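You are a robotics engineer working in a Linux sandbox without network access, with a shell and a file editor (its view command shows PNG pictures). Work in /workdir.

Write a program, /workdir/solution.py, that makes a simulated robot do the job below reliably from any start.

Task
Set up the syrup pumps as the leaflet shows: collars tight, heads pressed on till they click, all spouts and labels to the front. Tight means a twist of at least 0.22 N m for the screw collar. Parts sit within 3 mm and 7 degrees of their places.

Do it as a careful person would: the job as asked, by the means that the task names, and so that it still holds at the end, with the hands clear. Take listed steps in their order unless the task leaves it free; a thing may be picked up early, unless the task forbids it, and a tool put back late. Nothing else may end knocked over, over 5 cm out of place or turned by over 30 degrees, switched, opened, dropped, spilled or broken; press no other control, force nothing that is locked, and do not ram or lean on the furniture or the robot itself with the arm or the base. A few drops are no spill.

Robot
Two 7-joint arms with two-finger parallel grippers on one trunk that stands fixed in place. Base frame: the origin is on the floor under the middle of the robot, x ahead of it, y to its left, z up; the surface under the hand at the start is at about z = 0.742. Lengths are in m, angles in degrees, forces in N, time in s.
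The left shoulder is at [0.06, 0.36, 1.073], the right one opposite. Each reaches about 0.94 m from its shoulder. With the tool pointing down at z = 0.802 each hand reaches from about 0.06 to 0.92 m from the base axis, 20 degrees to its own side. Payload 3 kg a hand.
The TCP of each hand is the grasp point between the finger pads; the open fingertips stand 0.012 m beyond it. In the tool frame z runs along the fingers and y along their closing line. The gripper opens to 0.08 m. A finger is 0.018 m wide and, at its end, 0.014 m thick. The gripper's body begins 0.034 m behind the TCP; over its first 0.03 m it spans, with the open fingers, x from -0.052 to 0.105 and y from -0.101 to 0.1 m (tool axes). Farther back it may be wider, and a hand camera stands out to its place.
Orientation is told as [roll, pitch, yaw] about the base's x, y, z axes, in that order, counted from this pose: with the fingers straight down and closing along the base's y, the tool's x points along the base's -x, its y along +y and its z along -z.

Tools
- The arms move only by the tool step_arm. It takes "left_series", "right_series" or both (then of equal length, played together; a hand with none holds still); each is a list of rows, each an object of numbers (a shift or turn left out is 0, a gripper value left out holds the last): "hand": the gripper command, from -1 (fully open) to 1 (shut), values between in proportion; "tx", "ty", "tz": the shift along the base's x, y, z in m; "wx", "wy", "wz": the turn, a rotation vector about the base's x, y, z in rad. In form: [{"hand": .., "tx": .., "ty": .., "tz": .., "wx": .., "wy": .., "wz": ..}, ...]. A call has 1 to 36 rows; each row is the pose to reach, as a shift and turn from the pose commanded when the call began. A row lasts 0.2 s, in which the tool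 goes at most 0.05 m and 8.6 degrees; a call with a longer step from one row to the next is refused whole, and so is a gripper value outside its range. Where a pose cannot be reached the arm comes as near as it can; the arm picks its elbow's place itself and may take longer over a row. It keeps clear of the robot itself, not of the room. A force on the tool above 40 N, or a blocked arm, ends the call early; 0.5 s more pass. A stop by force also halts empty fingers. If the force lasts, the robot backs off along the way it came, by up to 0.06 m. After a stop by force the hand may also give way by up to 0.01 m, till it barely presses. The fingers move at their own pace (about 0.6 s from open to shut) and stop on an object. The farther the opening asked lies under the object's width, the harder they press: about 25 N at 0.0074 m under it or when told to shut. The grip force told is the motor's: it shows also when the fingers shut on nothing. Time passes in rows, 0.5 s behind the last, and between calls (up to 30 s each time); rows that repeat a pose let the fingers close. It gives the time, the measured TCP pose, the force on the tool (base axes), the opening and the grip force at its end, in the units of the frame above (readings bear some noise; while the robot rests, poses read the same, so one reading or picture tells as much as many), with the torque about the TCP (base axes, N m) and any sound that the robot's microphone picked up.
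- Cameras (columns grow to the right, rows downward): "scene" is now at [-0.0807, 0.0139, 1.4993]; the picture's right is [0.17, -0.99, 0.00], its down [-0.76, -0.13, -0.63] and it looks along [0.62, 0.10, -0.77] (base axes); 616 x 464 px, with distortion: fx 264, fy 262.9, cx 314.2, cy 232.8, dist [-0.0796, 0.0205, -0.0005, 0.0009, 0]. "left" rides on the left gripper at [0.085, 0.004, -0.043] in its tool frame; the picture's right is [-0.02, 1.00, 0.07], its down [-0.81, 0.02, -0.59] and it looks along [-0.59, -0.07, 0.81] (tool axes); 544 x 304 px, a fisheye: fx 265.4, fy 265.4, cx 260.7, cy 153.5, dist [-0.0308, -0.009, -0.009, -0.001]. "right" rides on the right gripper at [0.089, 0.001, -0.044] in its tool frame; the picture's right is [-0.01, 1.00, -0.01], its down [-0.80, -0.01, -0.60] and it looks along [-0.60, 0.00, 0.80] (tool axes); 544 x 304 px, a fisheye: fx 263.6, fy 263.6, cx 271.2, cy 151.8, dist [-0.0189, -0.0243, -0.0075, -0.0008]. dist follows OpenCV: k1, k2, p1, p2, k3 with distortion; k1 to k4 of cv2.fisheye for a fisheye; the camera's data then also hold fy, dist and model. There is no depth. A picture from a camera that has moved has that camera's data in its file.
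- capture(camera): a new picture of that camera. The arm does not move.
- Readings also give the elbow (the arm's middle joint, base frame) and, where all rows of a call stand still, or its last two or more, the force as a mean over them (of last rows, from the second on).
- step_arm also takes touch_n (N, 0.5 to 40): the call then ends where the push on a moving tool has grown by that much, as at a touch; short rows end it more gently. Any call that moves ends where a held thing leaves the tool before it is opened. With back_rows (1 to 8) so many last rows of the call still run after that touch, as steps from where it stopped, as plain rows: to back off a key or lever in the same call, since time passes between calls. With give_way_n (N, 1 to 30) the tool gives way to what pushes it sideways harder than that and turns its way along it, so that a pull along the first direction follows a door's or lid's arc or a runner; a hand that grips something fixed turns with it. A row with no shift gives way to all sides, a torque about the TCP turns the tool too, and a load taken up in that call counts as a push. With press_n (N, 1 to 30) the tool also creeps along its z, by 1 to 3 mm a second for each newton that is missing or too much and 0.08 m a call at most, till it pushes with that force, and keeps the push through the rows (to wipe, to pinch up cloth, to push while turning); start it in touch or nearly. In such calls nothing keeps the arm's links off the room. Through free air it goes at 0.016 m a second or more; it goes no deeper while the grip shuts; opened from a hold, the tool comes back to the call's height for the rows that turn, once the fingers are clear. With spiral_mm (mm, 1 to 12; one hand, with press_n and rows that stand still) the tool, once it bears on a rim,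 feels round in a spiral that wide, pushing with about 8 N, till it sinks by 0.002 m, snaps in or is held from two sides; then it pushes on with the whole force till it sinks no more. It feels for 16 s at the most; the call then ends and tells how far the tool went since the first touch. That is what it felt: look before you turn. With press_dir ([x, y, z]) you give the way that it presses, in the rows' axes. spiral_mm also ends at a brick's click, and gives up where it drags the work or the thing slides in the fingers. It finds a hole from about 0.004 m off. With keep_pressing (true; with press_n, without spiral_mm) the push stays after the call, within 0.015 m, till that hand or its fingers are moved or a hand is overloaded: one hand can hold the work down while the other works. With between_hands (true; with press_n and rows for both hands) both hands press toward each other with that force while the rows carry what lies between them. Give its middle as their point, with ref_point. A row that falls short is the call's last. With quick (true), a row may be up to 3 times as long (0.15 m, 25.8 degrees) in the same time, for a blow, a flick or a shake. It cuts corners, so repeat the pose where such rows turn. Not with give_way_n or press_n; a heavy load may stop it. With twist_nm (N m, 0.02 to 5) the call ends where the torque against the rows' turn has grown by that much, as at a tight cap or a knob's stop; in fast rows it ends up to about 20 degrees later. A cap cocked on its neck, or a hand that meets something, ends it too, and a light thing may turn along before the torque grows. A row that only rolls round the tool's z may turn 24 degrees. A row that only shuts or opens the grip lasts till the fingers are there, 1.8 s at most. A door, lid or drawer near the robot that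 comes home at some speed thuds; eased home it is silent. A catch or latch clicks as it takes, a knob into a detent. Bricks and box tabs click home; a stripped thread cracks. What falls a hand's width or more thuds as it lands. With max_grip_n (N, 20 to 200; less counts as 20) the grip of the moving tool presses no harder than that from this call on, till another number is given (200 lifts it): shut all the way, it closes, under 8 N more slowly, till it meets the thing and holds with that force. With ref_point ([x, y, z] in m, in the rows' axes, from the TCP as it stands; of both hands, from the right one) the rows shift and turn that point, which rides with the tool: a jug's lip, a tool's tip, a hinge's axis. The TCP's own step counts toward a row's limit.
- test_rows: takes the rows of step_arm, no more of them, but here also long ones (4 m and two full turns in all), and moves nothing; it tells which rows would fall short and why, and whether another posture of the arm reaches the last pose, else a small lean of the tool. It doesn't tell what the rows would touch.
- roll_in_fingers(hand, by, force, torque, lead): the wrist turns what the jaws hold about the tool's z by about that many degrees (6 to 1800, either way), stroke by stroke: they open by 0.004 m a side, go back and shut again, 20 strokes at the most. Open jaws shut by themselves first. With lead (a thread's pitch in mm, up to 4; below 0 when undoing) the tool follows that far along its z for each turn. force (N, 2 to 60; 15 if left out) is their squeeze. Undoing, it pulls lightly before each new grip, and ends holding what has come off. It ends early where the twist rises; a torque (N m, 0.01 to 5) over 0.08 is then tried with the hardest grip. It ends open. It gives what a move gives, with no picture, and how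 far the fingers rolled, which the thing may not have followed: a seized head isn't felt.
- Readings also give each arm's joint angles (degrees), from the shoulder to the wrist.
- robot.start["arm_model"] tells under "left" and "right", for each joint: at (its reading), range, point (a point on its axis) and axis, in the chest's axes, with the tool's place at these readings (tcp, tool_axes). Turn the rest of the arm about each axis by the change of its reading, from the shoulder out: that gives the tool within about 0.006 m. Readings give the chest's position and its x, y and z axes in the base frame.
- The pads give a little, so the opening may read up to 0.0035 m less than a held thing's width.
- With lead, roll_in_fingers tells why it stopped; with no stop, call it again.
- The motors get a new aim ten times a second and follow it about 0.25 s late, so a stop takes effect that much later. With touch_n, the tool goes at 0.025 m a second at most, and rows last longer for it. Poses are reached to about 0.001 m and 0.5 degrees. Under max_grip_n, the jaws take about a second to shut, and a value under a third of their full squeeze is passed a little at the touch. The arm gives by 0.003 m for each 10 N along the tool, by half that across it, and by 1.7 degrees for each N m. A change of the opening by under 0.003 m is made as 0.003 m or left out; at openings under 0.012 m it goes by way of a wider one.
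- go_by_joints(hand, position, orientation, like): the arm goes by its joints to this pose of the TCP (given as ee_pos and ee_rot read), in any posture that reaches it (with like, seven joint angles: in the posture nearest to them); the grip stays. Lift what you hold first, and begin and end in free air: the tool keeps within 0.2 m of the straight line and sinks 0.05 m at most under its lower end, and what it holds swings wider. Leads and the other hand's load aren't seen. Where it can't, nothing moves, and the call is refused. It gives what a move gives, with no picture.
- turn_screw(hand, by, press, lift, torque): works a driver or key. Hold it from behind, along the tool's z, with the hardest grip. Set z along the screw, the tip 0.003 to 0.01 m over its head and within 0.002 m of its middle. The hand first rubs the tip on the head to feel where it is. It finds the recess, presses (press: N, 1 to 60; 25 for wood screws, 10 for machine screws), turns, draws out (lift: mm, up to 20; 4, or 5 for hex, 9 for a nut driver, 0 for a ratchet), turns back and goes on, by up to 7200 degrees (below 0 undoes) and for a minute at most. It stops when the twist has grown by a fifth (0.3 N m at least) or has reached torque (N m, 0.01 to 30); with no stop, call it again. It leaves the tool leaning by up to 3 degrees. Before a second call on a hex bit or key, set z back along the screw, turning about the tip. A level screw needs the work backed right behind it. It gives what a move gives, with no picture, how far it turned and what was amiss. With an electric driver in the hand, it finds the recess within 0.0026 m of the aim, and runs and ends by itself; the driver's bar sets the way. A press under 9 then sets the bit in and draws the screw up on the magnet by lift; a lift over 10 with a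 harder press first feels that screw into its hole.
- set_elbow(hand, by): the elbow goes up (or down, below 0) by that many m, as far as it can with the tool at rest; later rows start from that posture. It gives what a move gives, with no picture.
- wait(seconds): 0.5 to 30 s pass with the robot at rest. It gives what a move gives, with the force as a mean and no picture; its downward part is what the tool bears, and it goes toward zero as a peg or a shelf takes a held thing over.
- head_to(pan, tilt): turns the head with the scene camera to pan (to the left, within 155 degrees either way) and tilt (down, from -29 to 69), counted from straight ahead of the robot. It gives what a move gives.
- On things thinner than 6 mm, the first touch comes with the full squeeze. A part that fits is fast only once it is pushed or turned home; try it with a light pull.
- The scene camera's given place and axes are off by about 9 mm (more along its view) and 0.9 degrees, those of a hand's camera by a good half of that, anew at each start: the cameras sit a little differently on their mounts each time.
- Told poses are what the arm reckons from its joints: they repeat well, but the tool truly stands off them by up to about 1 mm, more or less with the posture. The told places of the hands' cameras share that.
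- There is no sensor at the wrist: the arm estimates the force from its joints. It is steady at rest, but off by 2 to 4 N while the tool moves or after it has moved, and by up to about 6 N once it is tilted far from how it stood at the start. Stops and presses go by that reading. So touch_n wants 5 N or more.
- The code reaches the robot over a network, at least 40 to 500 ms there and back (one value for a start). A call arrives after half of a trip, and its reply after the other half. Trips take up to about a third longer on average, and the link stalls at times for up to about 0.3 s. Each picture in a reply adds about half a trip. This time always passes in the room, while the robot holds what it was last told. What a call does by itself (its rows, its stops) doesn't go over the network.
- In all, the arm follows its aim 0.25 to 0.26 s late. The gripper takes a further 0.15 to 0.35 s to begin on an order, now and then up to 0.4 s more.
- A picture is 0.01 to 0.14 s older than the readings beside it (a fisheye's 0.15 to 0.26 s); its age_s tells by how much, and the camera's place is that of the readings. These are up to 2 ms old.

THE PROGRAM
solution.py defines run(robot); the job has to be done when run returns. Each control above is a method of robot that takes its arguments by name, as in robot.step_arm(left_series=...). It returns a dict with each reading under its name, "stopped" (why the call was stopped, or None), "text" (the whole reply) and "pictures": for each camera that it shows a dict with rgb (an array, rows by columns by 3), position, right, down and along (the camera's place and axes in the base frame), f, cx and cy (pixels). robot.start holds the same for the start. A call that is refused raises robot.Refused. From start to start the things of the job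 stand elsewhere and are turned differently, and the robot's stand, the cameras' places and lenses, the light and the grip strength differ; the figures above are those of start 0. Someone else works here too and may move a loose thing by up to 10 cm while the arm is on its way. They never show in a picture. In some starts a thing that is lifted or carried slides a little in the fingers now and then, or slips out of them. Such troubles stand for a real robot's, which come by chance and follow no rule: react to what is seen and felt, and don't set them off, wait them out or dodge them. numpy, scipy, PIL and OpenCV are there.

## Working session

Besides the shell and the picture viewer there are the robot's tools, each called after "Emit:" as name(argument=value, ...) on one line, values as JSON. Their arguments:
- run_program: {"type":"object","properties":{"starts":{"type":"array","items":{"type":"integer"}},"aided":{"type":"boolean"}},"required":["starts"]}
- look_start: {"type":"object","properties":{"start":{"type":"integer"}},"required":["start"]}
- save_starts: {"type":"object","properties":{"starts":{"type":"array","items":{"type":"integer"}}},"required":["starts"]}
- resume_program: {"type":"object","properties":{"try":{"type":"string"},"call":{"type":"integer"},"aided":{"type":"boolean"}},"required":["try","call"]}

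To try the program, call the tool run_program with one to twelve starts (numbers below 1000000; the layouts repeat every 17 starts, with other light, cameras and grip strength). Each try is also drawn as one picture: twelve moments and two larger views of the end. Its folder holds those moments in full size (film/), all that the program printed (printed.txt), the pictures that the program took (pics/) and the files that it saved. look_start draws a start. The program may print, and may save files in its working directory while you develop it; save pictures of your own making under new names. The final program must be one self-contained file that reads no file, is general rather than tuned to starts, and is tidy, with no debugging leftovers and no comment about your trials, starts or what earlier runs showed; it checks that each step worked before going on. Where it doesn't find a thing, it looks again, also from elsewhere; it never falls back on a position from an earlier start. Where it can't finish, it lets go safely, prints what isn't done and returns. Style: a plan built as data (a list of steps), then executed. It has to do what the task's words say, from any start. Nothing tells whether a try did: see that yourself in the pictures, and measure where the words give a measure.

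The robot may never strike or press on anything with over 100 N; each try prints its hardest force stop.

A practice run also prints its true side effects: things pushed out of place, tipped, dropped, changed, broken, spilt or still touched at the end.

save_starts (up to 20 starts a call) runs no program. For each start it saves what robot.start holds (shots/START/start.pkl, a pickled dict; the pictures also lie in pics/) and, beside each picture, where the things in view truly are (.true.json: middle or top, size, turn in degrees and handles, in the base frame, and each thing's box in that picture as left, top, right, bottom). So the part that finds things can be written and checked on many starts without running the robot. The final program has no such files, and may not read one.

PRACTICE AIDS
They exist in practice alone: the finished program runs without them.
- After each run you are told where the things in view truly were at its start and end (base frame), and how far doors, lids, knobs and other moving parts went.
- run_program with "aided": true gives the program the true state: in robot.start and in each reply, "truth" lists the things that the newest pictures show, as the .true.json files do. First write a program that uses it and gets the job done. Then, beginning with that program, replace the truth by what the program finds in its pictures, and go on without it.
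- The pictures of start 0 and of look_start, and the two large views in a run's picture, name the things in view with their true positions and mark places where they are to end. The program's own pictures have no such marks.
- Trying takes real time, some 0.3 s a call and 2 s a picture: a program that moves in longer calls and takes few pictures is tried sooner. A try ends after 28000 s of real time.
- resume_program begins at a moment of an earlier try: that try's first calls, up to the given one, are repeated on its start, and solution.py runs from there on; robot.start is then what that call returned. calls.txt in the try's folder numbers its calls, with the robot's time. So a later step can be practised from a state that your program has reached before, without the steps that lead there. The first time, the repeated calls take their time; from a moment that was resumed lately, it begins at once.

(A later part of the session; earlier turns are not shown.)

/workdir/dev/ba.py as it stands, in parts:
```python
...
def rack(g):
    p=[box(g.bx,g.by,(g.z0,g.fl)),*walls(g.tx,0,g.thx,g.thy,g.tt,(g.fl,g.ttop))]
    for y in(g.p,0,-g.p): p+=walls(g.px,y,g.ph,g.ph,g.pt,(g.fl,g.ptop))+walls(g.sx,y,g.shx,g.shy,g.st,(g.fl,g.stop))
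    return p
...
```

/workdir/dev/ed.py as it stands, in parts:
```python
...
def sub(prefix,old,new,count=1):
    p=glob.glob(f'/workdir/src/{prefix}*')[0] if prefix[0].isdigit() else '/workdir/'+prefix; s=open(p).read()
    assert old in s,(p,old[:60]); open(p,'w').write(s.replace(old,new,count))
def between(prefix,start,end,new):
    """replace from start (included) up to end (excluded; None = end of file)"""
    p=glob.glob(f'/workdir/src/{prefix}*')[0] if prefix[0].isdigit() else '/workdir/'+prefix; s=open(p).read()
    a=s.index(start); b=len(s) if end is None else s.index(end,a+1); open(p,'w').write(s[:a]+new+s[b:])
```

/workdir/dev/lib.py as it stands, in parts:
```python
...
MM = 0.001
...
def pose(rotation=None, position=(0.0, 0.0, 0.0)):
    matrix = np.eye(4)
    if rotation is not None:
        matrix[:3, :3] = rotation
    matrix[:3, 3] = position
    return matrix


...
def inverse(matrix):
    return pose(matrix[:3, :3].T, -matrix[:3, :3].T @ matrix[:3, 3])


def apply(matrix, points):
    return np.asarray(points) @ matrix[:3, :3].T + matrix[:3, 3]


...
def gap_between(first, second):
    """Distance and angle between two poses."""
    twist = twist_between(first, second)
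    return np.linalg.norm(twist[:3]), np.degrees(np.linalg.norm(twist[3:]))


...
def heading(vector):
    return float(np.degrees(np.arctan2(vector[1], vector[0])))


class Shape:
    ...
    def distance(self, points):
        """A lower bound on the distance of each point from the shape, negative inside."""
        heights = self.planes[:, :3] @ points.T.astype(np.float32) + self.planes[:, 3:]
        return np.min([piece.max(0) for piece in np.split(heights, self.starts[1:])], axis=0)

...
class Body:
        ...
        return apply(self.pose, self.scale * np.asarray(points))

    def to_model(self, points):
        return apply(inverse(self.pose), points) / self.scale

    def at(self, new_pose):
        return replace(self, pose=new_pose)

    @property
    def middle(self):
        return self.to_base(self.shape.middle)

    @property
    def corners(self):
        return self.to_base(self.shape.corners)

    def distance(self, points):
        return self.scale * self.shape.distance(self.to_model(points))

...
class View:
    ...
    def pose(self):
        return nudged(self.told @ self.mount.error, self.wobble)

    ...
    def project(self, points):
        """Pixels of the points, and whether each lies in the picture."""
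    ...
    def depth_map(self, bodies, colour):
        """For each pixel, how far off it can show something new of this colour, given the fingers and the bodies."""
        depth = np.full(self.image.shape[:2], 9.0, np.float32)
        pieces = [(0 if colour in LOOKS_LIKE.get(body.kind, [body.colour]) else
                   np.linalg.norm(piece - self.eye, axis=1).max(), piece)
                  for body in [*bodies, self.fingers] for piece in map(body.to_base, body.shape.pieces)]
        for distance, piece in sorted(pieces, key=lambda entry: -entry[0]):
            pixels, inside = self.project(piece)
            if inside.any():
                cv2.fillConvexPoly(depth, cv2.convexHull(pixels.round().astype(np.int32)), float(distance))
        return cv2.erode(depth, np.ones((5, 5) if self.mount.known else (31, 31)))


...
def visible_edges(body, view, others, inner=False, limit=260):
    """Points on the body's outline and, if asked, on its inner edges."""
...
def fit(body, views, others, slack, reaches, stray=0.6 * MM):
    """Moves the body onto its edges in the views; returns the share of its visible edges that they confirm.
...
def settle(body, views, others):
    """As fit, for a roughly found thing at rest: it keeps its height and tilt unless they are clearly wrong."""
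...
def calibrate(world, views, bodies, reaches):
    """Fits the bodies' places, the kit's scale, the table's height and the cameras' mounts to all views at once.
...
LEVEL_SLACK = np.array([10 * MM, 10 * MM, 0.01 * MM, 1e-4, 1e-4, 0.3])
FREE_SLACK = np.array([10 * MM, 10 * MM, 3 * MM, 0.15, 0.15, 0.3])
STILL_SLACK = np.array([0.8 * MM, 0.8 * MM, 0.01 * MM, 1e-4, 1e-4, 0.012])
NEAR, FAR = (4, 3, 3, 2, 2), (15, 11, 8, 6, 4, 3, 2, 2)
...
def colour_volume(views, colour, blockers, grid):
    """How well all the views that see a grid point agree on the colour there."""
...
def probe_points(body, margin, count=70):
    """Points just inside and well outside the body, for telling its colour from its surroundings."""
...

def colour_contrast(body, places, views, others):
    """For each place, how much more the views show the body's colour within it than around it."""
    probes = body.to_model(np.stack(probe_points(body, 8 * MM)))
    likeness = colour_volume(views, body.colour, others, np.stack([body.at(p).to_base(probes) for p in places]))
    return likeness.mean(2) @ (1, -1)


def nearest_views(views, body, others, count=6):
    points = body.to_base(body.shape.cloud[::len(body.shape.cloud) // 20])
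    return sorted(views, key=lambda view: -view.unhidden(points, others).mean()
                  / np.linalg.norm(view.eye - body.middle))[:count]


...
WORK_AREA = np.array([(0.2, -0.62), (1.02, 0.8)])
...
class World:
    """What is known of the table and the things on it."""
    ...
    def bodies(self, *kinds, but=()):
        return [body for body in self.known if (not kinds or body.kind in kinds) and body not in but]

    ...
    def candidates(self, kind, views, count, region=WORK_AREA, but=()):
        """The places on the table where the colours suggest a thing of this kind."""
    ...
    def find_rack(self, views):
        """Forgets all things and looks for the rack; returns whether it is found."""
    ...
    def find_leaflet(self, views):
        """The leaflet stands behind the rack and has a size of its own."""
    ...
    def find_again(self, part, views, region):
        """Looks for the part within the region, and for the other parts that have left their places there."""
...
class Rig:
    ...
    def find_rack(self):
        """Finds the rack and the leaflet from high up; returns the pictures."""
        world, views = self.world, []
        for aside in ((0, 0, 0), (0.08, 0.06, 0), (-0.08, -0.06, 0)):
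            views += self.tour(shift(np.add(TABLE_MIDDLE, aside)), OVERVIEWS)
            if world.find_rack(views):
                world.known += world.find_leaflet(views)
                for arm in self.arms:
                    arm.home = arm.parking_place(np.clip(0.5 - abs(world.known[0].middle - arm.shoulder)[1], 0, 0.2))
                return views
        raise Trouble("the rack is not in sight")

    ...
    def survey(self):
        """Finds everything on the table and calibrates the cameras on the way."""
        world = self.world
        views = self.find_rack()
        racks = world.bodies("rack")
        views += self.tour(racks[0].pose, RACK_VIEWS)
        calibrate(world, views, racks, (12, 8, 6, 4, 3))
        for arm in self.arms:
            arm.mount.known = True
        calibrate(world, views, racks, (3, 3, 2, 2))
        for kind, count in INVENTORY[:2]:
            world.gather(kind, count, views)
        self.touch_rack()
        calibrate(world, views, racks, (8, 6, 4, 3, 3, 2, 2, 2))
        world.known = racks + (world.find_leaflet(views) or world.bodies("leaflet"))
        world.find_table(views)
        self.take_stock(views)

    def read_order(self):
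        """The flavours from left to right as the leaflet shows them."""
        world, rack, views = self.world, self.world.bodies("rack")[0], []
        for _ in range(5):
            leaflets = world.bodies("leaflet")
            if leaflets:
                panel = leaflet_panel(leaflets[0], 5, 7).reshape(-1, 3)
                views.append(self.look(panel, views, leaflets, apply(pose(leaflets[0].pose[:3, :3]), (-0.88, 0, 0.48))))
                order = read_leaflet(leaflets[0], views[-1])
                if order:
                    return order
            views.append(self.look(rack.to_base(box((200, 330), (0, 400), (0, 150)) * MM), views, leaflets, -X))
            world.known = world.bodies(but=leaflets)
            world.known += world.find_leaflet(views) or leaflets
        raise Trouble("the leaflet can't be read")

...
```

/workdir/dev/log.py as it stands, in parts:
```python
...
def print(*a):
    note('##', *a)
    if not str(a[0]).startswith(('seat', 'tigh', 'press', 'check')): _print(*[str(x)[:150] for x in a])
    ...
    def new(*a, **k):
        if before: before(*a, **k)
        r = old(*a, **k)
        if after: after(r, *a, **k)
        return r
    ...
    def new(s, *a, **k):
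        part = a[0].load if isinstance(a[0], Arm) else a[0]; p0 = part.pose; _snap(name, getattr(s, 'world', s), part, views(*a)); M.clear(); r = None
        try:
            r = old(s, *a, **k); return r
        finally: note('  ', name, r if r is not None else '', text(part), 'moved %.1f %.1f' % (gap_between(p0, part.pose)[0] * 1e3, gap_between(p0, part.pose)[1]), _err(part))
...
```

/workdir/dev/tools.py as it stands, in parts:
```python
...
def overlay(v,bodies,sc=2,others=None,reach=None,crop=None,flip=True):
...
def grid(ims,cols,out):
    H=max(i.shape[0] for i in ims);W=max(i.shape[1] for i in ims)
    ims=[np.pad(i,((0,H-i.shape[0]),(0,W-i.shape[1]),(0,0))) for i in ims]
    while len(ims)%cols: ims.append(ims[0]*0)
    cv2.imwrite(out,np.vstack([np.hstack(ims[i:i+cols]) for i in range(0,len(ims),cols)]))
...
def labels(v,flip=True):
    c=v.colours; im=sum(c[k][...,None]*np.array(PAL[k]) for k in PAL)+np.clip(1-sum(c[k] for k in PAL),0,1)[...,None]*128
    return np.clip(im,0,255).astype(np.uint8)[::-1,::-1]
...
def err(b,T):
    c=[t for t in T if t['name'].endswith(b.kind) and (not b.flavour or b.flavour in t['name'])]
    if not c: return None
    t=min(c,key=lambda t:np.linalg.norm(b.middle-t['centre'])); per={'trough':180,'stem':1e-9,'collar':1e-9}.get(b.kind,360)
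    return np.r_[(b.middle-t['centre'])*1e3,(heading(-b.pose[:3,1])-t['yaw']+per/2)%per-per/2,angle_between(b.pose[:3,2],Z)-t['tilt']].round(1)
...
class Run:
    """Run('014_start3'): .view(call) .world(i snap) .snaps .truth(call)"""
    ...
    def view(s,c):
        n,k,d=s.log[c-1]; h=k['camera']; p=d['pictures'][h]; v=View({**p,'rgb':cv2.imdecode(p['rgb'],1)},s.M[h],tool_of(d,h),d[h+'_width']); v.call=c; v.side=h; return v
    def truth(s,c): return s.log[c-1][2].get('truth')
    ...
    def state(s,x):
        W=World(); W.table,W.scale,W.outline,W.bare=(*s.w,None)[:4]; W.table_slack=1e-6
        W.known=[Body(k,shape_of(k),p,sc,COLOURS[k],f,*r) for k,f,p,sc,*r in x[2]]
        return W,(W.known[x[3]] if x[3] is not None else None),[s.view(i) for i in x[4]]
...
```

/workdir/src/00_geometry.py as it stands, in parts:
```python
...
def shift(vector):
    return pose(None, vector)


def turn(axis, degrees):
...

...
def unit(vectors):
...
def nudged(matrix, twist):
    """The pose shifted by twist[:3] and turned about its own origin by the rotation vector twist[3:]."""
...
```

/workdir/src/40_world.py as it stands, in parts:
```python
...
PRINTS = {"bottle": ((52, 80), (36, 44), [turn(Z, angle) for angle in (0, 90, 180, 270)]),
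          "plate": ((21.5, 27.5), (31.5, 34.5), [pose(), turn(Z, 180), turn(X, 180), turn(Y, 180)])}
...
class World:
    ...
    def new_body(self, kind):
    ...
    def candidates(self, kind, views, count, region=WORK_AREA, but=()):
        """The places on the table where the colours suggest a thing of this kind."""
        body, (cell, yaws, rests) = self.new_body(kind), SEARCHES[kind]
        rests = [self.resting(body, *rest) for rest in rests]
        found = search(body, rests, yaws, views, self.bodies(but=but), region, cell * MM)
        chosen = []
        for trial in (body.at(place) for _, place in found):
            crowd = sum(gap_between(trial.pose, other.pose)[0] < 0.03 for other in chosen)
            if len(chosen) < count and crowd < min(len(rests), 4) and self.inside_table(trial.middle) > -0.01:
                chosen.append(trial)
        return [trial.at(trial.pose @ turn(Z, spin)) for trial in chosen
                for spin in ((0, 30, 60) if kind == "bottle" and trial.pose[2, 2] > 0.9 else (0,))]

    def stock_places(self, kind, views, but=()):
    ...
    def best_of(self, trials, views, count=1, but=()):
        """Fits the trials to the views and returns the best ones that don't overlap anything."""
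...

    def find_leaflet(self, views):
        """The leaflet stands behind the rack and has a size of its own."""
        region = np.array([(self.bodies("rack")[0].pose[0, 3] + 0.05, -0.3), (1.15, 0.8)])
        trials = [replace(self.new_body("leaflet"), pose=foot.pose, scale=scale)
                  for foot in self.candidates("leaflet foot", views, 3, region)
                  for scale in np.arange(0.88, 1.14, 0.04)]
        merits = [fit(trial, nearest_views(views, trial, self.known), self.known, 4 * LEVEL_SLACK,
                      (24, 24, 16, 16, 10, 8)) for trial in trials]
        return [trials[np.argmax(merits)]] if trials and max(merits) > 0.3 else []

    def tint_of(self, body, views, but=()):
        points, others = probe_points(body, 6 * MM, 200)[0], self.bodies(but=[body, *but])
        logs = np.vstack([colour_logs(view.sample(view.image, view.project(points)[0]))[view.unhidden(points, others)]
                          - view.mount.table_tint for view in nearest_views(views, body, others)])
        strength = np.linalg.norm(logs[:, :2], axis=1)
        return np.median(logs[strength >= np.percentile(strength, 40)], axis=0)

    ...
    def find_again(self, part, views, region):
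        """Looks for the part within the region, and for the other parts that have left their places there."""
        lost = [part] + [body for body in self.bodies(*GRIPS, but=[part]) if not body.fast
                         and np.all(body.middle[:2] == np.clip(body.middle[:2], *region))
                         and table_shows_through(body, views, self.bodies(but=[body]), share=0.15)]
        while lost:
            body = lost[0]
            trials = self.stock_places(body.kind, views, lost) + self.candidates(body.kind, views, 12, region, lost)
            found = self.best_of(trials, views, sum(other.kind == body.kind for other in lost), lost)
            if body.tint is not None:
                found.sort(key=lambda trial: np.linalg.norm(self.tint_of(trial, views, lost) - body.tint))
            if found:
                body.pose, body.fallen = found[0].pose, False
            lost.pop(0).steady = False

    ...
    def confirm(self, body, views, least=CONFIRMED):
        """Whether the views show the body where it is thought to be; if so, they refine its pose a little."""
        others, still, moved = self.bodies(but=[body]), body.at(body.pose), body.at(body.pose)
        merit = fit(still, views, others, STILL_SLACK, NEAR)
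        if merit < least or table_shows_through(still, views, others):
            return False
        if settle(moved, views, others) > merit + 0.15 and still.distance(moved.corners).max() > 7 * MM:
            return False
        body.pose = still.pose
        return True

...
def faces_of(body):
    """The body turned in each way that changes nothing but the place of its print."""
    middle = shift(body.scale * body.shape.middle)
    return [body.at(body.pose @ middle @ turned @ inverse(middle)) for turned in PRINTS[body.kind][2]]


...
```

```bash
cd /workdir && cat > tmp/ts.py <<'E'
import sys; sys.path.insert(0,'/workdir/dev')
from tools import *
def cases(name):
    r=Run(name); seen={}
    for i,x in enumerate(r.snaps[:-1]):
        if x[1]!='search_for': continue
        nxt=[c for c in r.caps if x[0]<c<=r.snaps[i+1][0]]
        n=len(nxt)-len([c for c in r.snaps[i+1][4] if c>x[0]])
        if n!=5 and not (r.snaps[i+1][1]=='search_for' and len(nxt)==5): continue
        W,p,v=r.state((*x[:4],[],*x[5:])); calls=list(x[4])+nxt[:5]
        T={tuple(t['centre']):t for c in calls for t in r.truth(c) or [] if t['name'].endswith(p.kind) and (not p.flavour or p.flavour in t['name'])}
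        T=[t for t in T.values() if all(np.linalg.norm(b.middle-t['centre'])>.012 for b in W.bodies(p.kind,but=[p]))]
        if not T: continue
        t=min(T,key=lambda t:np.linalg.norm(p.middle-t['centre']))
        if np.abs(p.middle-t['centre'])[:2].max()>.13: continue
        key=(p.kind,tuple(np.round(t['centre'],2)))
        seen[key]=seen.get(key,0)+1
        if seen[key]>1: continue
        yield r,x[0],W,p,calls,t
if __name__=='__main__':
  for name in sys.argv[1:]:
    for r,c,W,p,calls,t in cases(name):
        views=[r.view(k) for k in calls]; s=p.middle[:2]; t0=time.process_time()
        W.find_again(p,views,np.clip([s-.13,s+.13],*WORK_AREA)); e=err(p,[t])
        if p.kind in('plate','collar'): e[4]=min(abs(e[4]),abs(e[4]+2*t['tilt']-180))
        bad=np.abs(e[:3]).max()>4 or abs(e[4])>10
        print('BAD' if bad else 'ok ',name,c,p.kind,'tilt',t['tilt'],'foot %.0f'%((t['foot_top_z'][0]-W.table)*1e3),e.round(0),'%.0fs'%(time.process_time()-t0),flush=True)
E
cat dev/par.sh; dev/par.sh tmp/ts.py 020_start{0,1,2,4,6,7,8,9} 021_start1{0,4,5,6}
```

```text
#!/bin/bash
# par.sh script args... : splits args over two processes
export OMP_NUM_THREADS=1 OPENBLAS_NUM_THREADS=1; s=$1; shift; a=("$@"); h=$(( (${#a[@]}+1)/2 ))
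python3 $s ${a[@]:0:$h} > tmp/o1 2>&1 & python3 $s ${a[@]:$h} > tmp/o2 2>&1; wait; cat tmp/o1; grep -q Traceback tmp/o1 || cat tmp/o2
ok  020_start0 224 plate tilt 0 foot 6 [-0.  0. -1. -0.  0.] 7s
ok  020_start0 503 stem tilt 0 foot 6 [-0. -0. -1. -0.  0.] 5s
ok  020_start1 1819 head tilt 19 foot -9 [ 0.  0.  1. -0. -1.] 4s
BAD 020_start2 495 stem tilt 100 foot 15 [  91.   68.   48.   -0. -100.] 9s
ok  020_start2 2055 plate tilt 90 foot 0 [   0.    0.    0. -180.    0.] 2s
ok  020_start2 2168 plate tilt 90 foot 0 [ 1. -0.  0.  0.  0.] 8s
ok  020_start4 470 collar tilt 0 foot 0 [-0.  0. -0. -0.  0.] 1s
BAD 020_start8 756 stem tilt 83 foot -19 [-16.  20.   0.   0.  -0.] 4s
ok  020_start8 1469 collar tilt 0 foot -1 [0. 0. 0. 0. 0.] 3s
ok  020_start9 87 plate tilt 0 foot 5 [-0. -1. -0. -0.  0.] 4s
ok  020_start9 397 collar tilt 0 foot -1 [ 0. -1. -0.  0.  0.] 1s
ok  020_start9 440 collar tilt 0 foot -1 [ 0.  0. -0. -0.  0.] 1s
ok  021_start10 818 head tilt 5 foot -5 [ 1.  0.  0. -0.  0.] 4s
ok  021_start14 772 head tilt 75 foot -8 [ 0. -1.  2.  7.  0.] 4s
ok  021_start15 90 plate tilt 0 foot 14 [ -0.  -0.  -2. 179.   0.] 3s
ok  021_start15 908 head tilt 5 foot -6 [-0.  1.  0.  0.  0.] 4s
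BAD 021_start16 242 bottle tilt 16 foot 81 [ 11.  21. -81.   8. -16.] 2s
BAD 021_start16 351 bottle tilt 90 foot -0 [-18.   7.  -1. 178.  -0.] 3s
```

```bash
cd /workdir && cat > tmp/show.py <<'E'
import sys; sys.path.insert(0,'/workdir/tmp')
from ts import *
ims=[]
for a in sys.argv[1:]:
    name,cc=a.split(':')
    for r,c,W,p,calls,t in cases(name):
        if c!=int(cc): continue
        views=[r.view(k) for k in calls]; s=p.middle[:2]
        W.find_again(p,views,np.clip([s-.13,s+.13],*WORK_AREA))
        vs=sorted(views,key=lambda v:(not v.project(np.array(t['centre']))[1],np.linalg.norm(v.eye-t['centre'])))[:4]
        for v in vs:
            q=np.clip(v.project(np.array(t['centre']))[0],[120,100],v.size-[120,100]).round()
            ims.append(cv2.getRectSubPix(overlay(v,[p],1.25,W.known,flip=False),(300,250),tuple(map(float,q*1.25)))[::-1,::-1])
grid(ims,4,'tmp/a.png')
E
python3 tmp/show.py 020_start2:495 020_start8:756
```

```text
(no output)
```

View /workdir/tmp/a.png

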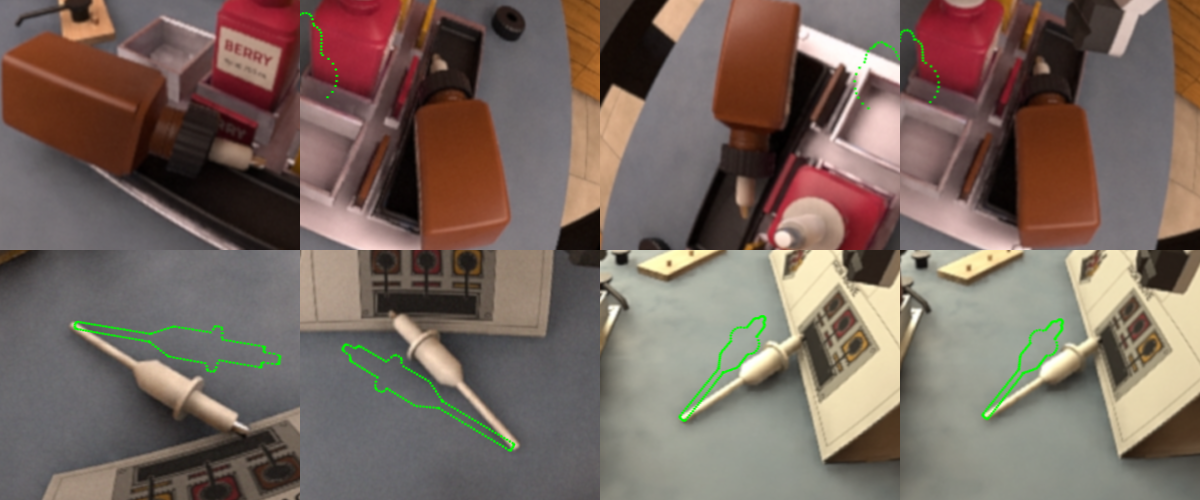

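```bash
cd /workdir && dev/p <<'E'
sys.path.insert(0,'/workdir/tmp'); from ts import cases
r=Run('020_start8')
last=None
for c in r.caps:
    if 347<c<900:
        T=[(t['centre'],t['tilt']) for t in r.truth(c) or [] if 'stem' in t['name'] and t['tilt']>20]
        if T and T!=last: print(c,r.log[c-1][2].get('t'),T); last=T
for r,c,W,p,calls,t in cases('020_start8'):
    if c==756: break
views=[r.view(k) for k in calls]; print(calls)
spot=p.middle[:2]; region=np.array([spot-.13,spot+.13])
tr=W.candidates('stem',views,12,region,[p]); oth=W.bodies(but=[p])
for t in tr[:5]:
    m0=t.middle.copy(); near=nearest_views(views,t,oth); e=settle(t,near,oth); c=colour_contrast(t,[t.pose],near,oth)[0]; inner=probe_points(t,6*MM)[0]
    print(m0.round(3),t.middle.round(3),t.pose[:3,2].round(2),round(e,2),round(c,2))
ims=[]
for x in views[:1]+views[4:6]: ims+= [overlay(x,[p],1), labels(x)]
grid(ims,2,'tmp/a.png')
E
```

```text
354 None [([0.823, 0.024, 0.76], 83)]
729 None [([0.84, 0.004, 0.76], 83)]
[745, 748, 750, 756, 758, 760, 765, 767, 769]
[0.95  0.134 0.827] [0.946 0.138 0.827] [-0.  0.  1.] 0.11 0.37
[ 0.83  -0.002  0.76 ] [0.84  0.004 0.76 ] [0.81 0.57 0.12] 0.51 0.27
[ 0.83  -0.03   0.771] [ 0.827 -0.029  0.771] [ 0.4   0.88 -0.26] 0.06 0.2
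[ 0.942 -0.086  0.771] [ 0.945 -0.092  0.771] [-0.96  0.14 -0.26] 0.12 0.23
[ 0.938 -0.102  0.76 ] [ 0.936 -0.097  0.76 ] [-0.95  0.3   0.12] 0.07 0.24
```

View /workdir/tmp/a.png

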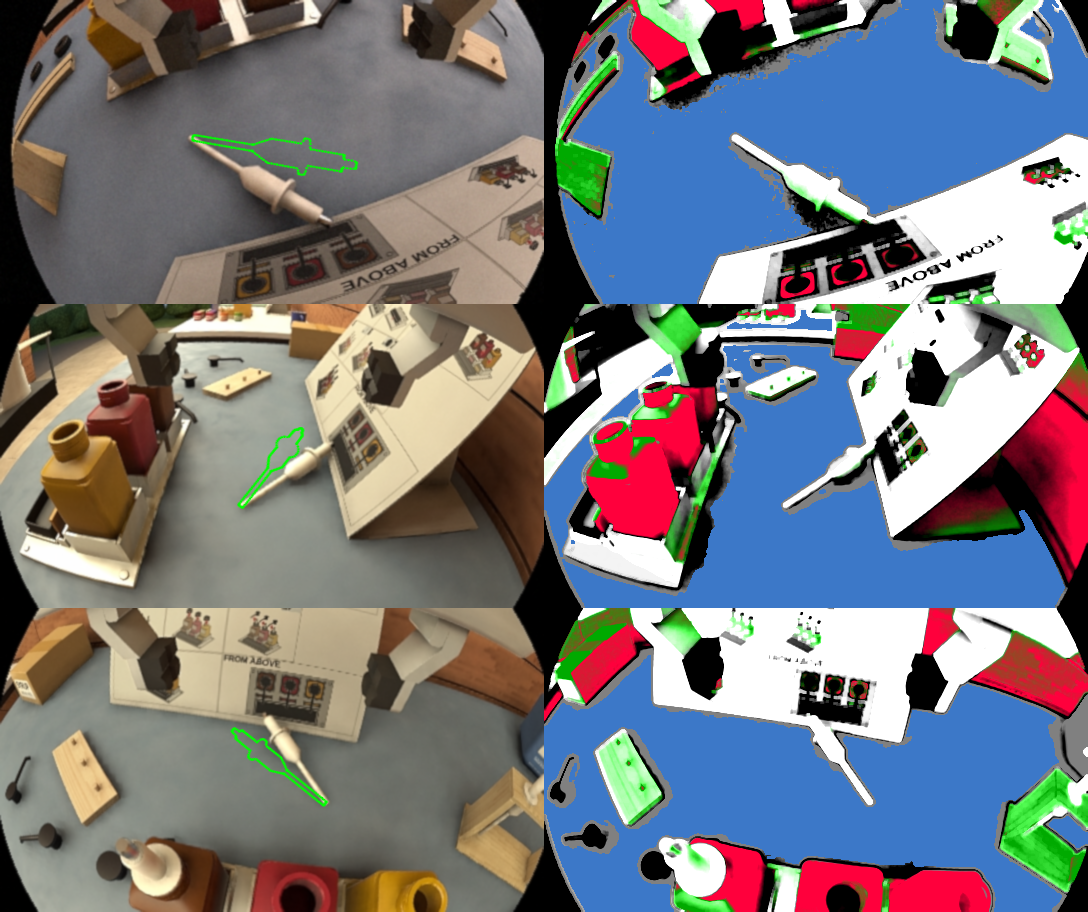

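```bash
cd /workdir && dev/p <<'E'
sys.path.insert(0,'/workdir/tmp'); from ts import cases
for r,c,W,p,calls,t in cases('020_start8'):
    if c==756: break
views=[r.view(k) for k in calls]
spot=p.middle[:2]; region=np.array([spot-.13,spot+.13])
old=World.best_of
def bo(s,tr,v,count=1,but=()):
    x=old(s,tr,v,count,but); print([b.kind for b in but],len(tr),count,[b.middle.round(3) for b in x]); 
    for t in tr[:6]: print(t.middle.round(3),[(o.kind,np.mean(o.distance(probe_points(t,6*MM)[0])<-2*MM).round(2)) for o in s.bodies(but=but) if np.mean(o.distance(probe_points(t,6*MM)[0])<-2*MM)>0])
    return x
World.best_of=bo
W.find_again(p,views,np.clip(region,*WORK_AREA)); print(p.middle, [(b.kind,b.middle.round(3)) for b in W.bodies('stem','leaflet')])
E
```

```text
['stem'] 15 1 []
[ 0.697 -0.36   0.827] [('stand', np.float64(0.01))]
[ 0.725 -0.307  0.827] [('stand', np.float64(0.03))]
[ 0.74  -0.259  0.828] [('stand', np.float64(0.03)), ('stem', np.float64(0.21))]
[0.946 0.138 0.827] [('leaflet', np.float64(0.59))]
[0.84  0.004 0.76 ] [('leaflet', np.float64(0.37))]
[ 0.827 -0.029  0.771] []
[0.82360637 0.02392607 0.76021783] [('leaflet', array([0.958, 0.105, 0.876])), ('stem', array([0.666, 0.087, 0.837])), ('stem', array([0.824, 0.024, 0.76 ])), ('stem', array([ 0.74 , -0.258,  0.827]))]
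```

```bash
cd /workdir && dev/p <<'E'
sys.path.insert(0,'/workdir/tmp'); from ts import cases
for r,c,W,p,calls,t in cases('020_start8'):
    if c==756: break
views=[r.view(k) for k in calls]; L=W.bodies('leaflet'); print(L[0].scale,L[0].pose)
ims=[overlay(x,L,1) for x in views[:1]+views[4:7]]
for n in ['020_start0','020_start9','021_start10','021_start14']:
    q=Run(n); W2=q.at(400,'survey')[0]; L=W2.bodies('leaflet'); c=[x[0] for x in q.snaps if x[1]=='step'][0]; print(n,L[0].scale)
    ims.append(overlay(q.view([k for k in q.caps if k<=c][-1]),L,1))
grid(ims,2,'tmp/a.png')
E
```

```text
0.959672547598446 [[ 0.97740789  0.21136182 -0.00000343  0.87787799]
 [-0.21136182  0.97740789  0.00001166  0.1218442 ]
 [ 0.00000582 -0.00001067  1.          0.74865012]
 [ 0.          0.          0.          1.        ]]
020_start0 0.9600000000000001
020_start9 1.0042752076129244
021_start10 0.88
021_start14 1.0421084376819416
```

View /workdir/tmp/a.png

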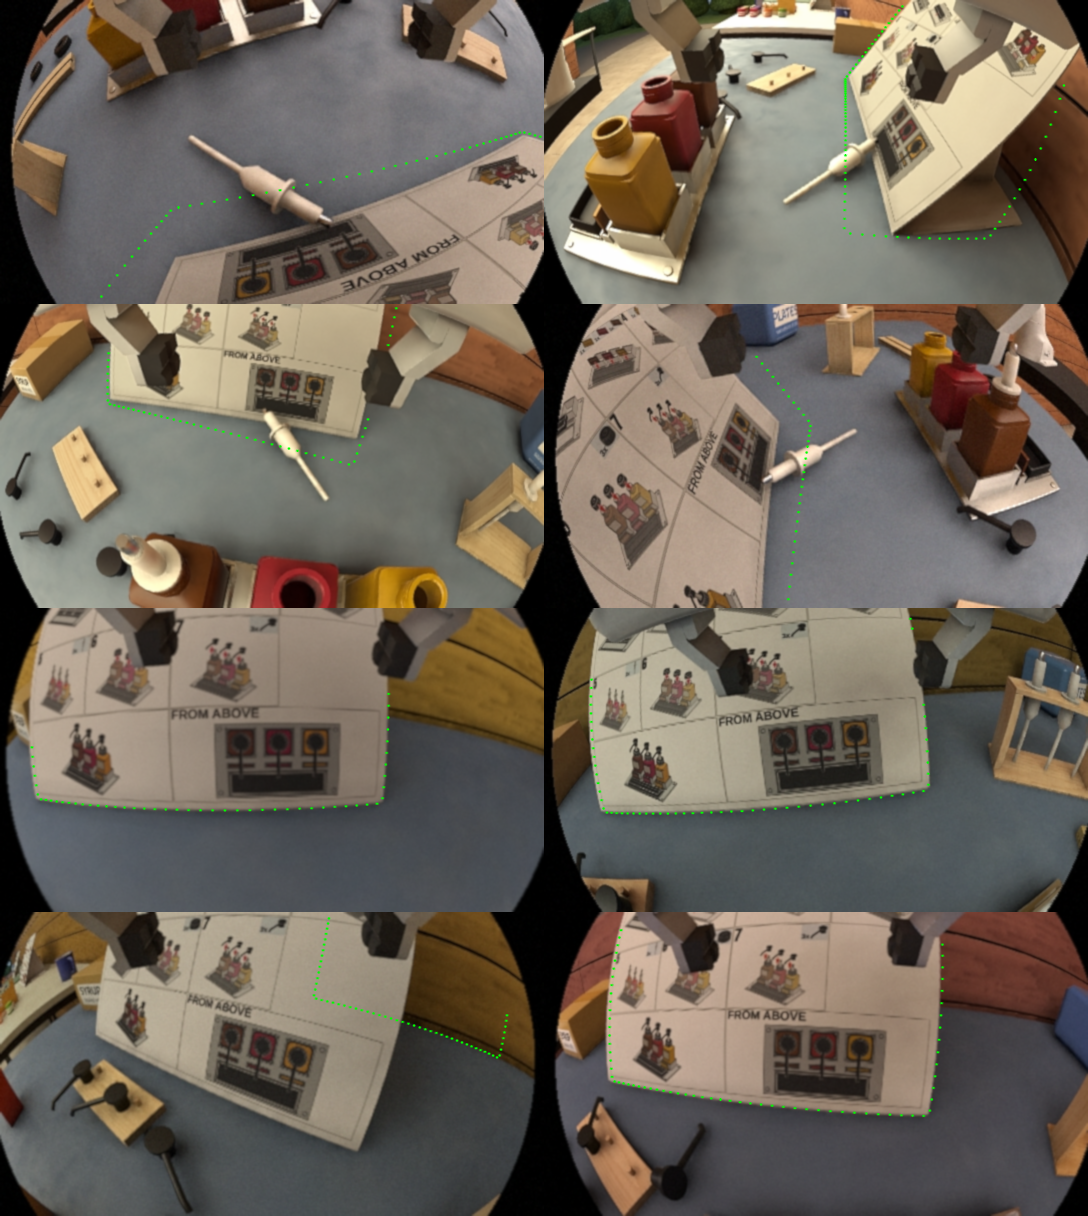

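```bash
cd /workdir && dev/p <<'E'
r=Run('020_start8'); W=r.at(756)[0]; L=W.bodies('leaflet')[0]
out=[]
for c in r.caps:
    if c>780: break
    v=r.view(c); e=visible_edges(L,v,[],False)
    if len(e.points)>45: out.append((c,round(fit(L.at(L.pose),[v],[],STILL_SLACK,(6,6)),2)))
print(out[::2])
for n in ['020_start%d'%i for i in (0,1,2,4,6,7,8,9)]+['021_start%d'%i for i in (10,14,15,16)]:
    q=Run(n); a=q.at(400,'survey')[0].bodies('leaflet'); s=[x for x in q.snaps if x[1]=='step'][0]; b=q.state(s)[0].bodies('leaflet')[0]
    print(n,[(x.pose[:2,3].round(3),round(x.scale,2)) for x in a+[b]], s[0]-[x for x in q.snaps if x[1]=='survey'][0][0])
E
dev/L 020_start8 350 760 170 | grep -i "##\|stopped" | head -20
```

```text
[(8, np.float64(0.76)), (77, np.float64(0.54)), (117, np.float64(0.58)), (139, np.float64(0.76)), (220, np.float64(0.53)), (252, np.float64(0.64)), (305, np.float64(0.39)), (311, np.float64(0.45)), (334, np.float64(0.71)), (377, np.float64(0.52)), (390, np.float64(0.21)), (395, np.float64(0.32)), (425, np.float64(0.91)), (442, np.float64(0.57)), (460, np.float64(0.28)), (492, np.float64(0.13)), (503, np.float64(0.29)), (535, np.float64(0.13)), (546, np.float64(0.3)), (578, np.float64(0.13)), (589, np.float64(0.31)), (613, np.float64(0.43)), (623, np.float64(0.11)), (657, np.float64(0.12)), (668, np.float64(0.28)), (700, np.float64(0.12)), (711, np.float64(0.29)), (745, np.float64(0.08)), (756, np.float64(0.24)), (760, np.float64(0.16)), (771, np.float64(0.15)), (776, np.float64(0.06))]
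020_start0 [(array([0.88 , 0.226]), np.float64(0.96)), (array([0.88 , 0.226]), np.float64(0.96))] 4
020_start1 [(array([0.9  , 0.466]), np.float64(1.07)), (array([0.9  , 0.466]), np.float64(1.07))] 4
020_start2 [(array([0.75 , 0.299]), np.float64(0.96)), (array([0.75 , 0.299]), np.float64(0.96))] 4
020_start4 [(array([ 0.791, -0.02 ]), np.float64(1.04)), (array([ 0.791, -0.02 ]), np.float64(1.04))] 4
020_start6 [(array([0.793, 0.205]), np.float64(0.92)), (array([0.793, 0.205]), np.float64(0.92))] 4
020_start7 [(array([0.916, 0.018]), np.float64(0.92)), (array([0.916, 0.018]), np.float64(0.92))] 4
020_start8 [(array([0.878, 0.122]), np.float64(0.96)), (array([0.878, 0.122]), np.float64(0.96))] 4
020_start9 [(array([0.739, 0.261]), np.float64(1.0)), (array([0.739, 0.261]), np.float64(1.0))] 5
021_start10 [(array([0.992, 0.309]), np.float64(0.88)), (array([0.684, 0.514]), np.float64(1.08))] 11
021_start14 [(array([0.805, 0.384]), np.float64(1.04)), (array([0.805, 0.384]), np.float64(1.04))] 4
021_start15 [(array([0.816, 0.348]), np.float64(0.96)), (array([0.816, 0.348]), np.float64(0.96))] 4
021_start16 [(array([0.804, 0.359]), np.float64(1.0)), (array([0.804, 0.359]), np.float64(1.0))] 4
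[469] step_arm left [0.82 0.0394 0.7954] F [0.2, 0.1, 1.2] left forearm leant on something, up to 25 N | stops so far: 1 | stopped in row 4 (left hand): arm was 
[469] ## seat stem (bay 2): left arm did not arrive: stopped in row 4 (left hand): arm was blocked; commanded pose is now measured one
[512] ## seat stem (bay 2): left arm did not arrive: stopped in row 4 (left hand): arm was blocked (hand on something outside); commanded pose is now measured one
[555] ## seat stem (bay 2): left arm did not arrive: stopped in row 5 (left hand): arm was blocked; commanded pose is now measured one
[599] ## seat stem (bay 2): left arm did not arrive: stopped in row 4 (left hand): arm was blocked; commanded pose is now measured one
[635] ## seat stem (bay 2): left arm did not arrive: stopped in row 3 (left hand): arm was blocked; commanded pose is now measured one
[677] ## seat stem (bay 2): left arm did not arrive: stopped in row 4 (left hand): arm was blocked; commanded pose is now measured one
[722] step_arm left [0.8265 0.035 0.7765] F [0.5, 1.8, 3.7] hardest press of base, trunk or arm so far: 44 N | stops so far: 8, hardest at 42 N | stopped in row 1 (le
[722] ## seat stem (bay 2): fingers did not close on stem
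```

```bash
cd /workdir && cat > tmp/tl.py <<'E'
import sys; sys.path.insert(0,'/workdir/dev')
from tools import *
M=[]; _f=lib.fit
def f(b,*a,**k):
    r=_f(b,*a,**k)
    if b.kind=='leaflet': M.append((round(r,2),b.pose[:2,3].round(2)))
    return r
lib.fit=f
def show(L,ref):
    s=sorted(M,key=lambda m:-m[0]); wrong=[m[0] for m in s if ref is not None and np.linalg.norm(m[1]-ref.pose[:2,3])>.04][:1]; M.clear()
    return (('%.0f mm %.0f deg'%(gap_between(L[0].pose,ref.pose)[0]*1e3,gap_between(L[0].pose,ref.pose)[1]) if ref is not None else L[0].pose[:2,3].round(3)) if L else 'NONE'),float(s[0][0]) if s else None,[float(w) for w in wrong]
for n in sys.argv[1:]:
    r=Run(n); st=[x for x in r.snaps if x[1]=='step']; ref=r.state(st[0])[0].bodies('leaflet')[0] if st else None
    end=[x[0] for x in r.snaps if x[1]=='survey']
    for m in r.M.values(): m.known=False; m.error=pose()
    V=[r.view(c) for c in r.caps[:4]]; W=World(); W.find_rack(V); rack=W.known[0]
    L=W.find_leaflet(V); a=show(L,ref); W.known+=L; b=''
    if end:
        V=[r.view(c) for c in r.caps if c<=end[0]][:14]; calibrate(W,V,[rack],(12,8,6,4,3))
        for m in r.M.values(): m.known=True
        calibrate(W,V,[rack],(3,3,2,2)); b=show(W.find_leaflet(V),ref)
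    ref=ref or L[0]
    print(n,a,b,'rel',apply(inverse(rack.pose),ref.pose[:3,3])[:2].round(2),round(heading(ref.pose[:3,0])-heading(rack.pose[:3,0])),round(heading(ref.pose[:3,0])),flush=True)
E
dev/par.sh tmp/tl.py 020_start{0,1,2,4,6,7,8,9} 019_start{3,5} 021_start1{0,1,2,3,4,5,6}
```

```text
020_start0 ('2 mm 0 deg', 0.85, [0.52]) ('17 mm 0 deg', 0.86, [0.46]) rel [0.24 0.23] 13 4
020_start1 ('6 mm 0 deg', 0.95, [0.5]) ('NONE', 0.23, [0.23]) rel [0.22 0.27] -11 -8
020_start2 ('19 mm 0 deg', 0.94, [0.66]) ('18 mm 0 deg', 0.96, [0.76]) rel [0.23 0.21] -5 2
020_start4 ('3 mm 1 deg', 0.8, [0.6]) ('15 mm 1 deg', 0.91, [0.31]) rel [0.25 0.13] 4 -6
020_start6 ('1 mm 0 deg', 0.79, [0.41]) ('NONE', 0.21, [0.21]) rel [0.21 0.23] -11 -21
020_start7 ('25 mm 1 deg', 0.9, [0.79]) ('NONE', 0.27, [0.27]) rel [0.22 0.17] -4 -17
020_start8 ('1 mm 0 deg', 0.85, []) ('NONE', 0.29, [0.29]) rel [0.25 0.13] -8 -12
020_start9 ('2 mm 0 deg', 0.86, [0.55]) ('NONE', 0.2, [0.2]) rel [0.26 0.15] -5 6
019_start3 ('17 mm 0 deg', 0.94, [0.54]) ('8 mm 0 deg', 0.91, [0.45]) rel [0.24 0.23] 9 10
019_start5 ('2 mm 0 deg', 0.85, [0.5]) ('17 mm 2 deg', 0.93, [0.17]) rel [0.25 0.25] -1 -9
021_start10 ('3 mm 0 deg', 0.87, [0.7]) ('181 mm 42 deg', 0.38, [0.38]) rel [0.22 0.24] 1 11
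021_start11 (array([0.833, 0.209]), 0.92, [])  rel [0.2  0.11] 11 12
021_start12 (array([0.707, 0.359]), 0.82, [])  rel [0.22 0.18] -12 2
021_start13 (array([0.82 , 0.362]), 0.87, [])  rel [0.28 0.26] 0 5
021_start14 ('3 mm 0 deg', 0.93, [0.67]) ('NONE', 0.15, [0.15]) rel [0.21 0.15] -3 12
021_start15 ('3 mm 0 deg', 0.83, [0.56]) ('NONE', 0.15, [0.15]) rel [0.21 0.2 ] -3 1
021_start16 ('10 mm 1 deg', 0.89, [0.63]) ('17 mm 3 deg', 0.87, [0.33]) rel [0.25 0.25] -3 -4
```

```bash
cd /workdir && cp -r src tmp/src_ctx6 && dev/e <<'E'
sub('35', '''def colour_contrast(body''', '''def tumbled(body, views, blockers, low, high, count=6):
    """Likely poses of a body that may lean in any way within the box: random ones, varied toward its colour."""
    shape, picker, cell = body.shape, np.random.default_rng(0), np.cbrt(np.prod(high - low) / 6e5)
    grid = np.stack(np.meshgrid(*map(np.arange, low, high, [cell] * 3), indexing="ij"), -1).astype(np.float32)
    volume = colour_volume(views, body.colour, blockers, grid) + 1e-6
    likely = volume > 0.02
    volume[likely] *= np.min([other.distance(grid[likely]) for other in blockers], axis=0) > -1 * MM
    centre, some = shape.skin.mean(0), picker.choice(len(shape.skin), 90)
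    probes = body.scale * (shape.skin[some] - centre) + np.multiply.outer((-1.5 * MM, 7 * MM), shape.skin_normals[some])

    def scores(twists):
        turns = Rotation.from_rotvec(twists[..., 3:].reshape(-1, 3)).as_matrix()
        points = probes @ turns.swapaxes(1, 2)[:, None] + twists[..., :3].reshape(-1, 1, 1, 3)
        likeness = ndimage.map_coordinates(volume, np.moveaxis(points - low, -1, 0) / cell, order=1)
        return (likeness.mean(2) @ (1, -0.6)).reshape(twists.shape[:-1])

    odds = volume.ravel().astype(float) ** 2
    twists = np.hstack([picker.choice(grid.reshape(-1, 3), 8000, p=odds / odds.sum()),
                        Rotation.from_quat(picker.normal(size=(8000, 4))).as_rotvec()])
    twists = twists[np.argsort(-scores(twists))[:80]]
    for spread in np.geomspace(1, 0.1, 14):
        steps = picker.normal(size=(80, 30, 6)) * np.linspace(0, spread, 30)[:, None] * np.repeat((0.012, 0.6), 3)
        twists += steps[np.arange(80), scores(twists[:, None] + steps).argmax(1)]
    chosen = []
    for twist in twists[np.argsort(-scores(twists))]:
        trial = body.at(nudged(pose(), twist) @ shift(-body.scale * centre))
        if len(chosen) < count and not any(map(trial.matches, chosen)):
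            chosen.append(trial)
    return chosen


def with_look_alikes(trials):
    """The trials, and the bottles among them also in the turns that colours alone don't tell apart."""
    bottles = [trial for trial in trials if trial.kind == "bottle"]
    return trials + [trial.turned(turned, about=50 * MM * Z) for trial in bottles
                     for turned in ([turn(Z, 30), turn(Z, 60)] if trial.pose[2, 2] > 0.9 else [turn(X, 180)])]


def colour_contrast(body''')
sub('10', '''    @property
    def middle(self):
        return self.to_base''', '''    def turned(self, rotation, about):
        """The body turned about a point of its model."""
        return self.at(self.pose @ shift(self.scale * about) @ rotation @ shift(-self.scale * about))

    def matches(self, other, tolerance=5 * MM):
        """Whether the other body fills the same room."""
        return self.distance(other.corners).max() < tolerance

    @property
    def middle(self):
        return self.to_base''')
sub('40', '''        return [trial.at(trial.pose @ turn(Z, spin)) for trial in chosen
                for spin in ((0, 30, 60) if kind == "bottle" and trial.pose[2, 2] > 0.9 else (0,))]
''', '''        return with_look_alikes(chosen)

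    def leaning_places(self, kind, views, region, but=()):
        """The places where the views suggest a thing of this kind that need not rest flat."""
        others, corners = self.bodies(but=but), np.column_stack([region, self.table + np.array([-0.002, 0.17])])
        trials = with_look_alikes(tumbled(self.new_body(kind), views, others, *corners))
        for trial in trials:
            fit(trial, nearest_views(views, trial, others), others, 2 * FREE_SLACK, FAR)
        return [trial for trial in trials if trial.corners[:, 2].min() > self.table - 4 * MM]
''')
sub('40', '''            found = self.best_of(trials, views, sum(other.kind == body.kind for other in lost), lost)
''', '''            count = sum(other.kind == body.kind for other in lost)
            found = self.best_of(trials, views, count, lost)
            trials = self.leaning_places(body.kind, views, region, lost)
            found = self.best_of(found + [new for new in trials if not any(map(new.matches, found))], views, count, lost)
''')
sub('40', '''> merit + 0.15 and still.distance(moved.corners).max() > 7 * MM:''', '''> merit + 0.15 and not still.matches(moved, 7 * MM):''')
sub('40', '''    middle = shift(body.scale * body.shape.middle)
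    return [body.at(body.pose @ middle @ turned @ inverse(middle)) for turned in PRINTS[body.kind][2]]''',
'''    return [body.turned(rotation, body.shape.middle) for rotation in PRINTS[body.kind][2]]''')
between('40', '    def find_leaflet', '    def tint_of', '''    def find_leaflet(self, views):
        """Looks for the leaflet anew. It stands behind the rack and has a size of its own."""
        others = self.bodies(but=self.bodies("leaflet"))
        region = np.array([(self.bodies("rack")[0].pose[0, 3] + 0.05, -0.3), (1.15, 0.8)])
        trials = [replace(self.new_body("leaflet"), pose=foot.pose, scale=scale)
                  for foot in self.candidates("leaflet foot", views, 3, region, self.bodies("leaflet"))
                  for scale in np.arange(0.88, 1.14, 0.04)]
        merits = [fit(trial, nearest_views(views, trial, others), others, 4 * LEVEL_SLACK, (24, 24, 16, 16, 10, 8))
                  for trial in trials]
        if trials and max(merits) > 0.5:
            self.known = others + [trials[np.argmax(merits)]]

''')
sub('60', '''                world.known += world.find_leaflet(views)
''', '''                world.find_leaflet(views)
''')
sub('60', '''        world.known = racks + (world.find_leaflet(views) or world.bodies("leaflet"))
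''', '''        world.find_leaflet(views)
        world.known = world.bodies("rack", "leaflet")
''')
sub('60', '''            world.known = world.bodies(but=leaflets)
            world.known += world.find_leaflet(views) or leaflets
''', '''            world.find_leaflet(views)
''')
sub('20', '''            pixels, inside = self.project(piece)
''', '''            if np.ptp(piece, axis=0).max() > 0.2:
                piece = np.linspace(piece[:, None], piece[None], 7).reshape(-1, 3)
                piece = piece[unit(piece - self.eye) @ self.pose[:3, 2] > 0.2]
            pixels, inside = self.project(piece)
''')
E
grep -n "def between" -A8 dev/ed.py; sed -n 1,95p src/00_geometry.py | grep -n "def nudged" -A5; grep -n "def tint_of" src/40_world.py
sed -i 's/T={tuple(t\[.centre.\]):t for c in calls for/T={tuple(t["centre"]):t for c in calls[-5:] for/' tmp/ts.py; dev/par.sh tmp/ts.py 020_start{0,1,2,4,8,9} 021_start1{0,4,5,6}
```

```text
5:def between(prefix,start,end,new):
6-    """replace from start (included) up to end (excluded; None = end of file)"""
7-    p=glob.glob(f'/workdir/src/{prefix}*')[0] if prefix[0].isdigit() else '/workdir/'+prefix; s=open(p).read()
8-    a=s.index(start); b=len(s) if end is None else s.index(end,a+1); open(p,'w').write(s[:a]+new+s[b:])
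69:def nudged(matrix, twist):
70-    """The pose shifted by twist[:3] and turned about its own origin by the rotation vector twist[3:]."""
71-    return pose(Rotation.from_rotvec(twist[3:]).as_matrix() @ matrix[:3, :3], matrix[:3, 3] + twist[:3])
72-
73-
74-def twist_between(first, second):
199:    def tint_of(self, body, views, but=()):
ok  020_start0 224 plate tilt 0 foot 6 [-0.  0. -1. -0.  0.] 9s
ok  020_start0 503 stem tilt 0 foot 6 [-0. -0. -1.  0.  0.] 10s
ok  020_start1 1819 head tilt 19 foot -9 [ 1.  0.  1. -0. -1.] 8s
BAD 020_start2 495 stem tilt 100 foot 15 [  91.   68.   48.   -0. -100.] 17s
ok  020_start2 2055 plate tilt 90 foot 0 [   0.    0.    0. -180.    0.] 5s
ok  020_start2 2168 plate tilt 90 foot 0 [ 1. -0.  0.  0.  0.] 11s
ok  020_start4 470 collar tilt 0 foot 0 [-0.  0. -0.  0.  0.] 5s
BAD 020_start8 756 stem tilt 83 foot -19 [-16.  20.   0.   0.  -0.] 7s
ok  020_start8 1469 collar tilt 0 foot -1 [ 0.  0.  0. -0.  0.] 6s
ok  020_start9 87 plate tilt 0 foot 5 [-0. -1. -0. -0.  0.] 8s
ok  020_start9 397 collar tilt 0 foot -1 [ 0. -1. -0.  0.  0.] 4s
ok  020_start9 440 collar tilt 0 foot -1 [ 0.  0. -0.  0.  0.] 5s
ok  021_start10 818 head tilt 5 foot -5 [ 1.  0.  0. -0.  0.] 8s
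ok  021_start14 772 head tilt 75 foot -8 [ 0. -1.  2.  7.  0.] 7s
ok  021_start15 90 plate tilt 0 foot 14 [ -0.   0.  -2. 179.   0.] 5s
ok  021_start15 908 head tilt 5 foot -6 [-0.  1.  0.  0.  0.] 8s
ok  021_start16 351 bottle tilt 90 foot -0 [  -1.    1.    0. -180.   -0.] 9s
```

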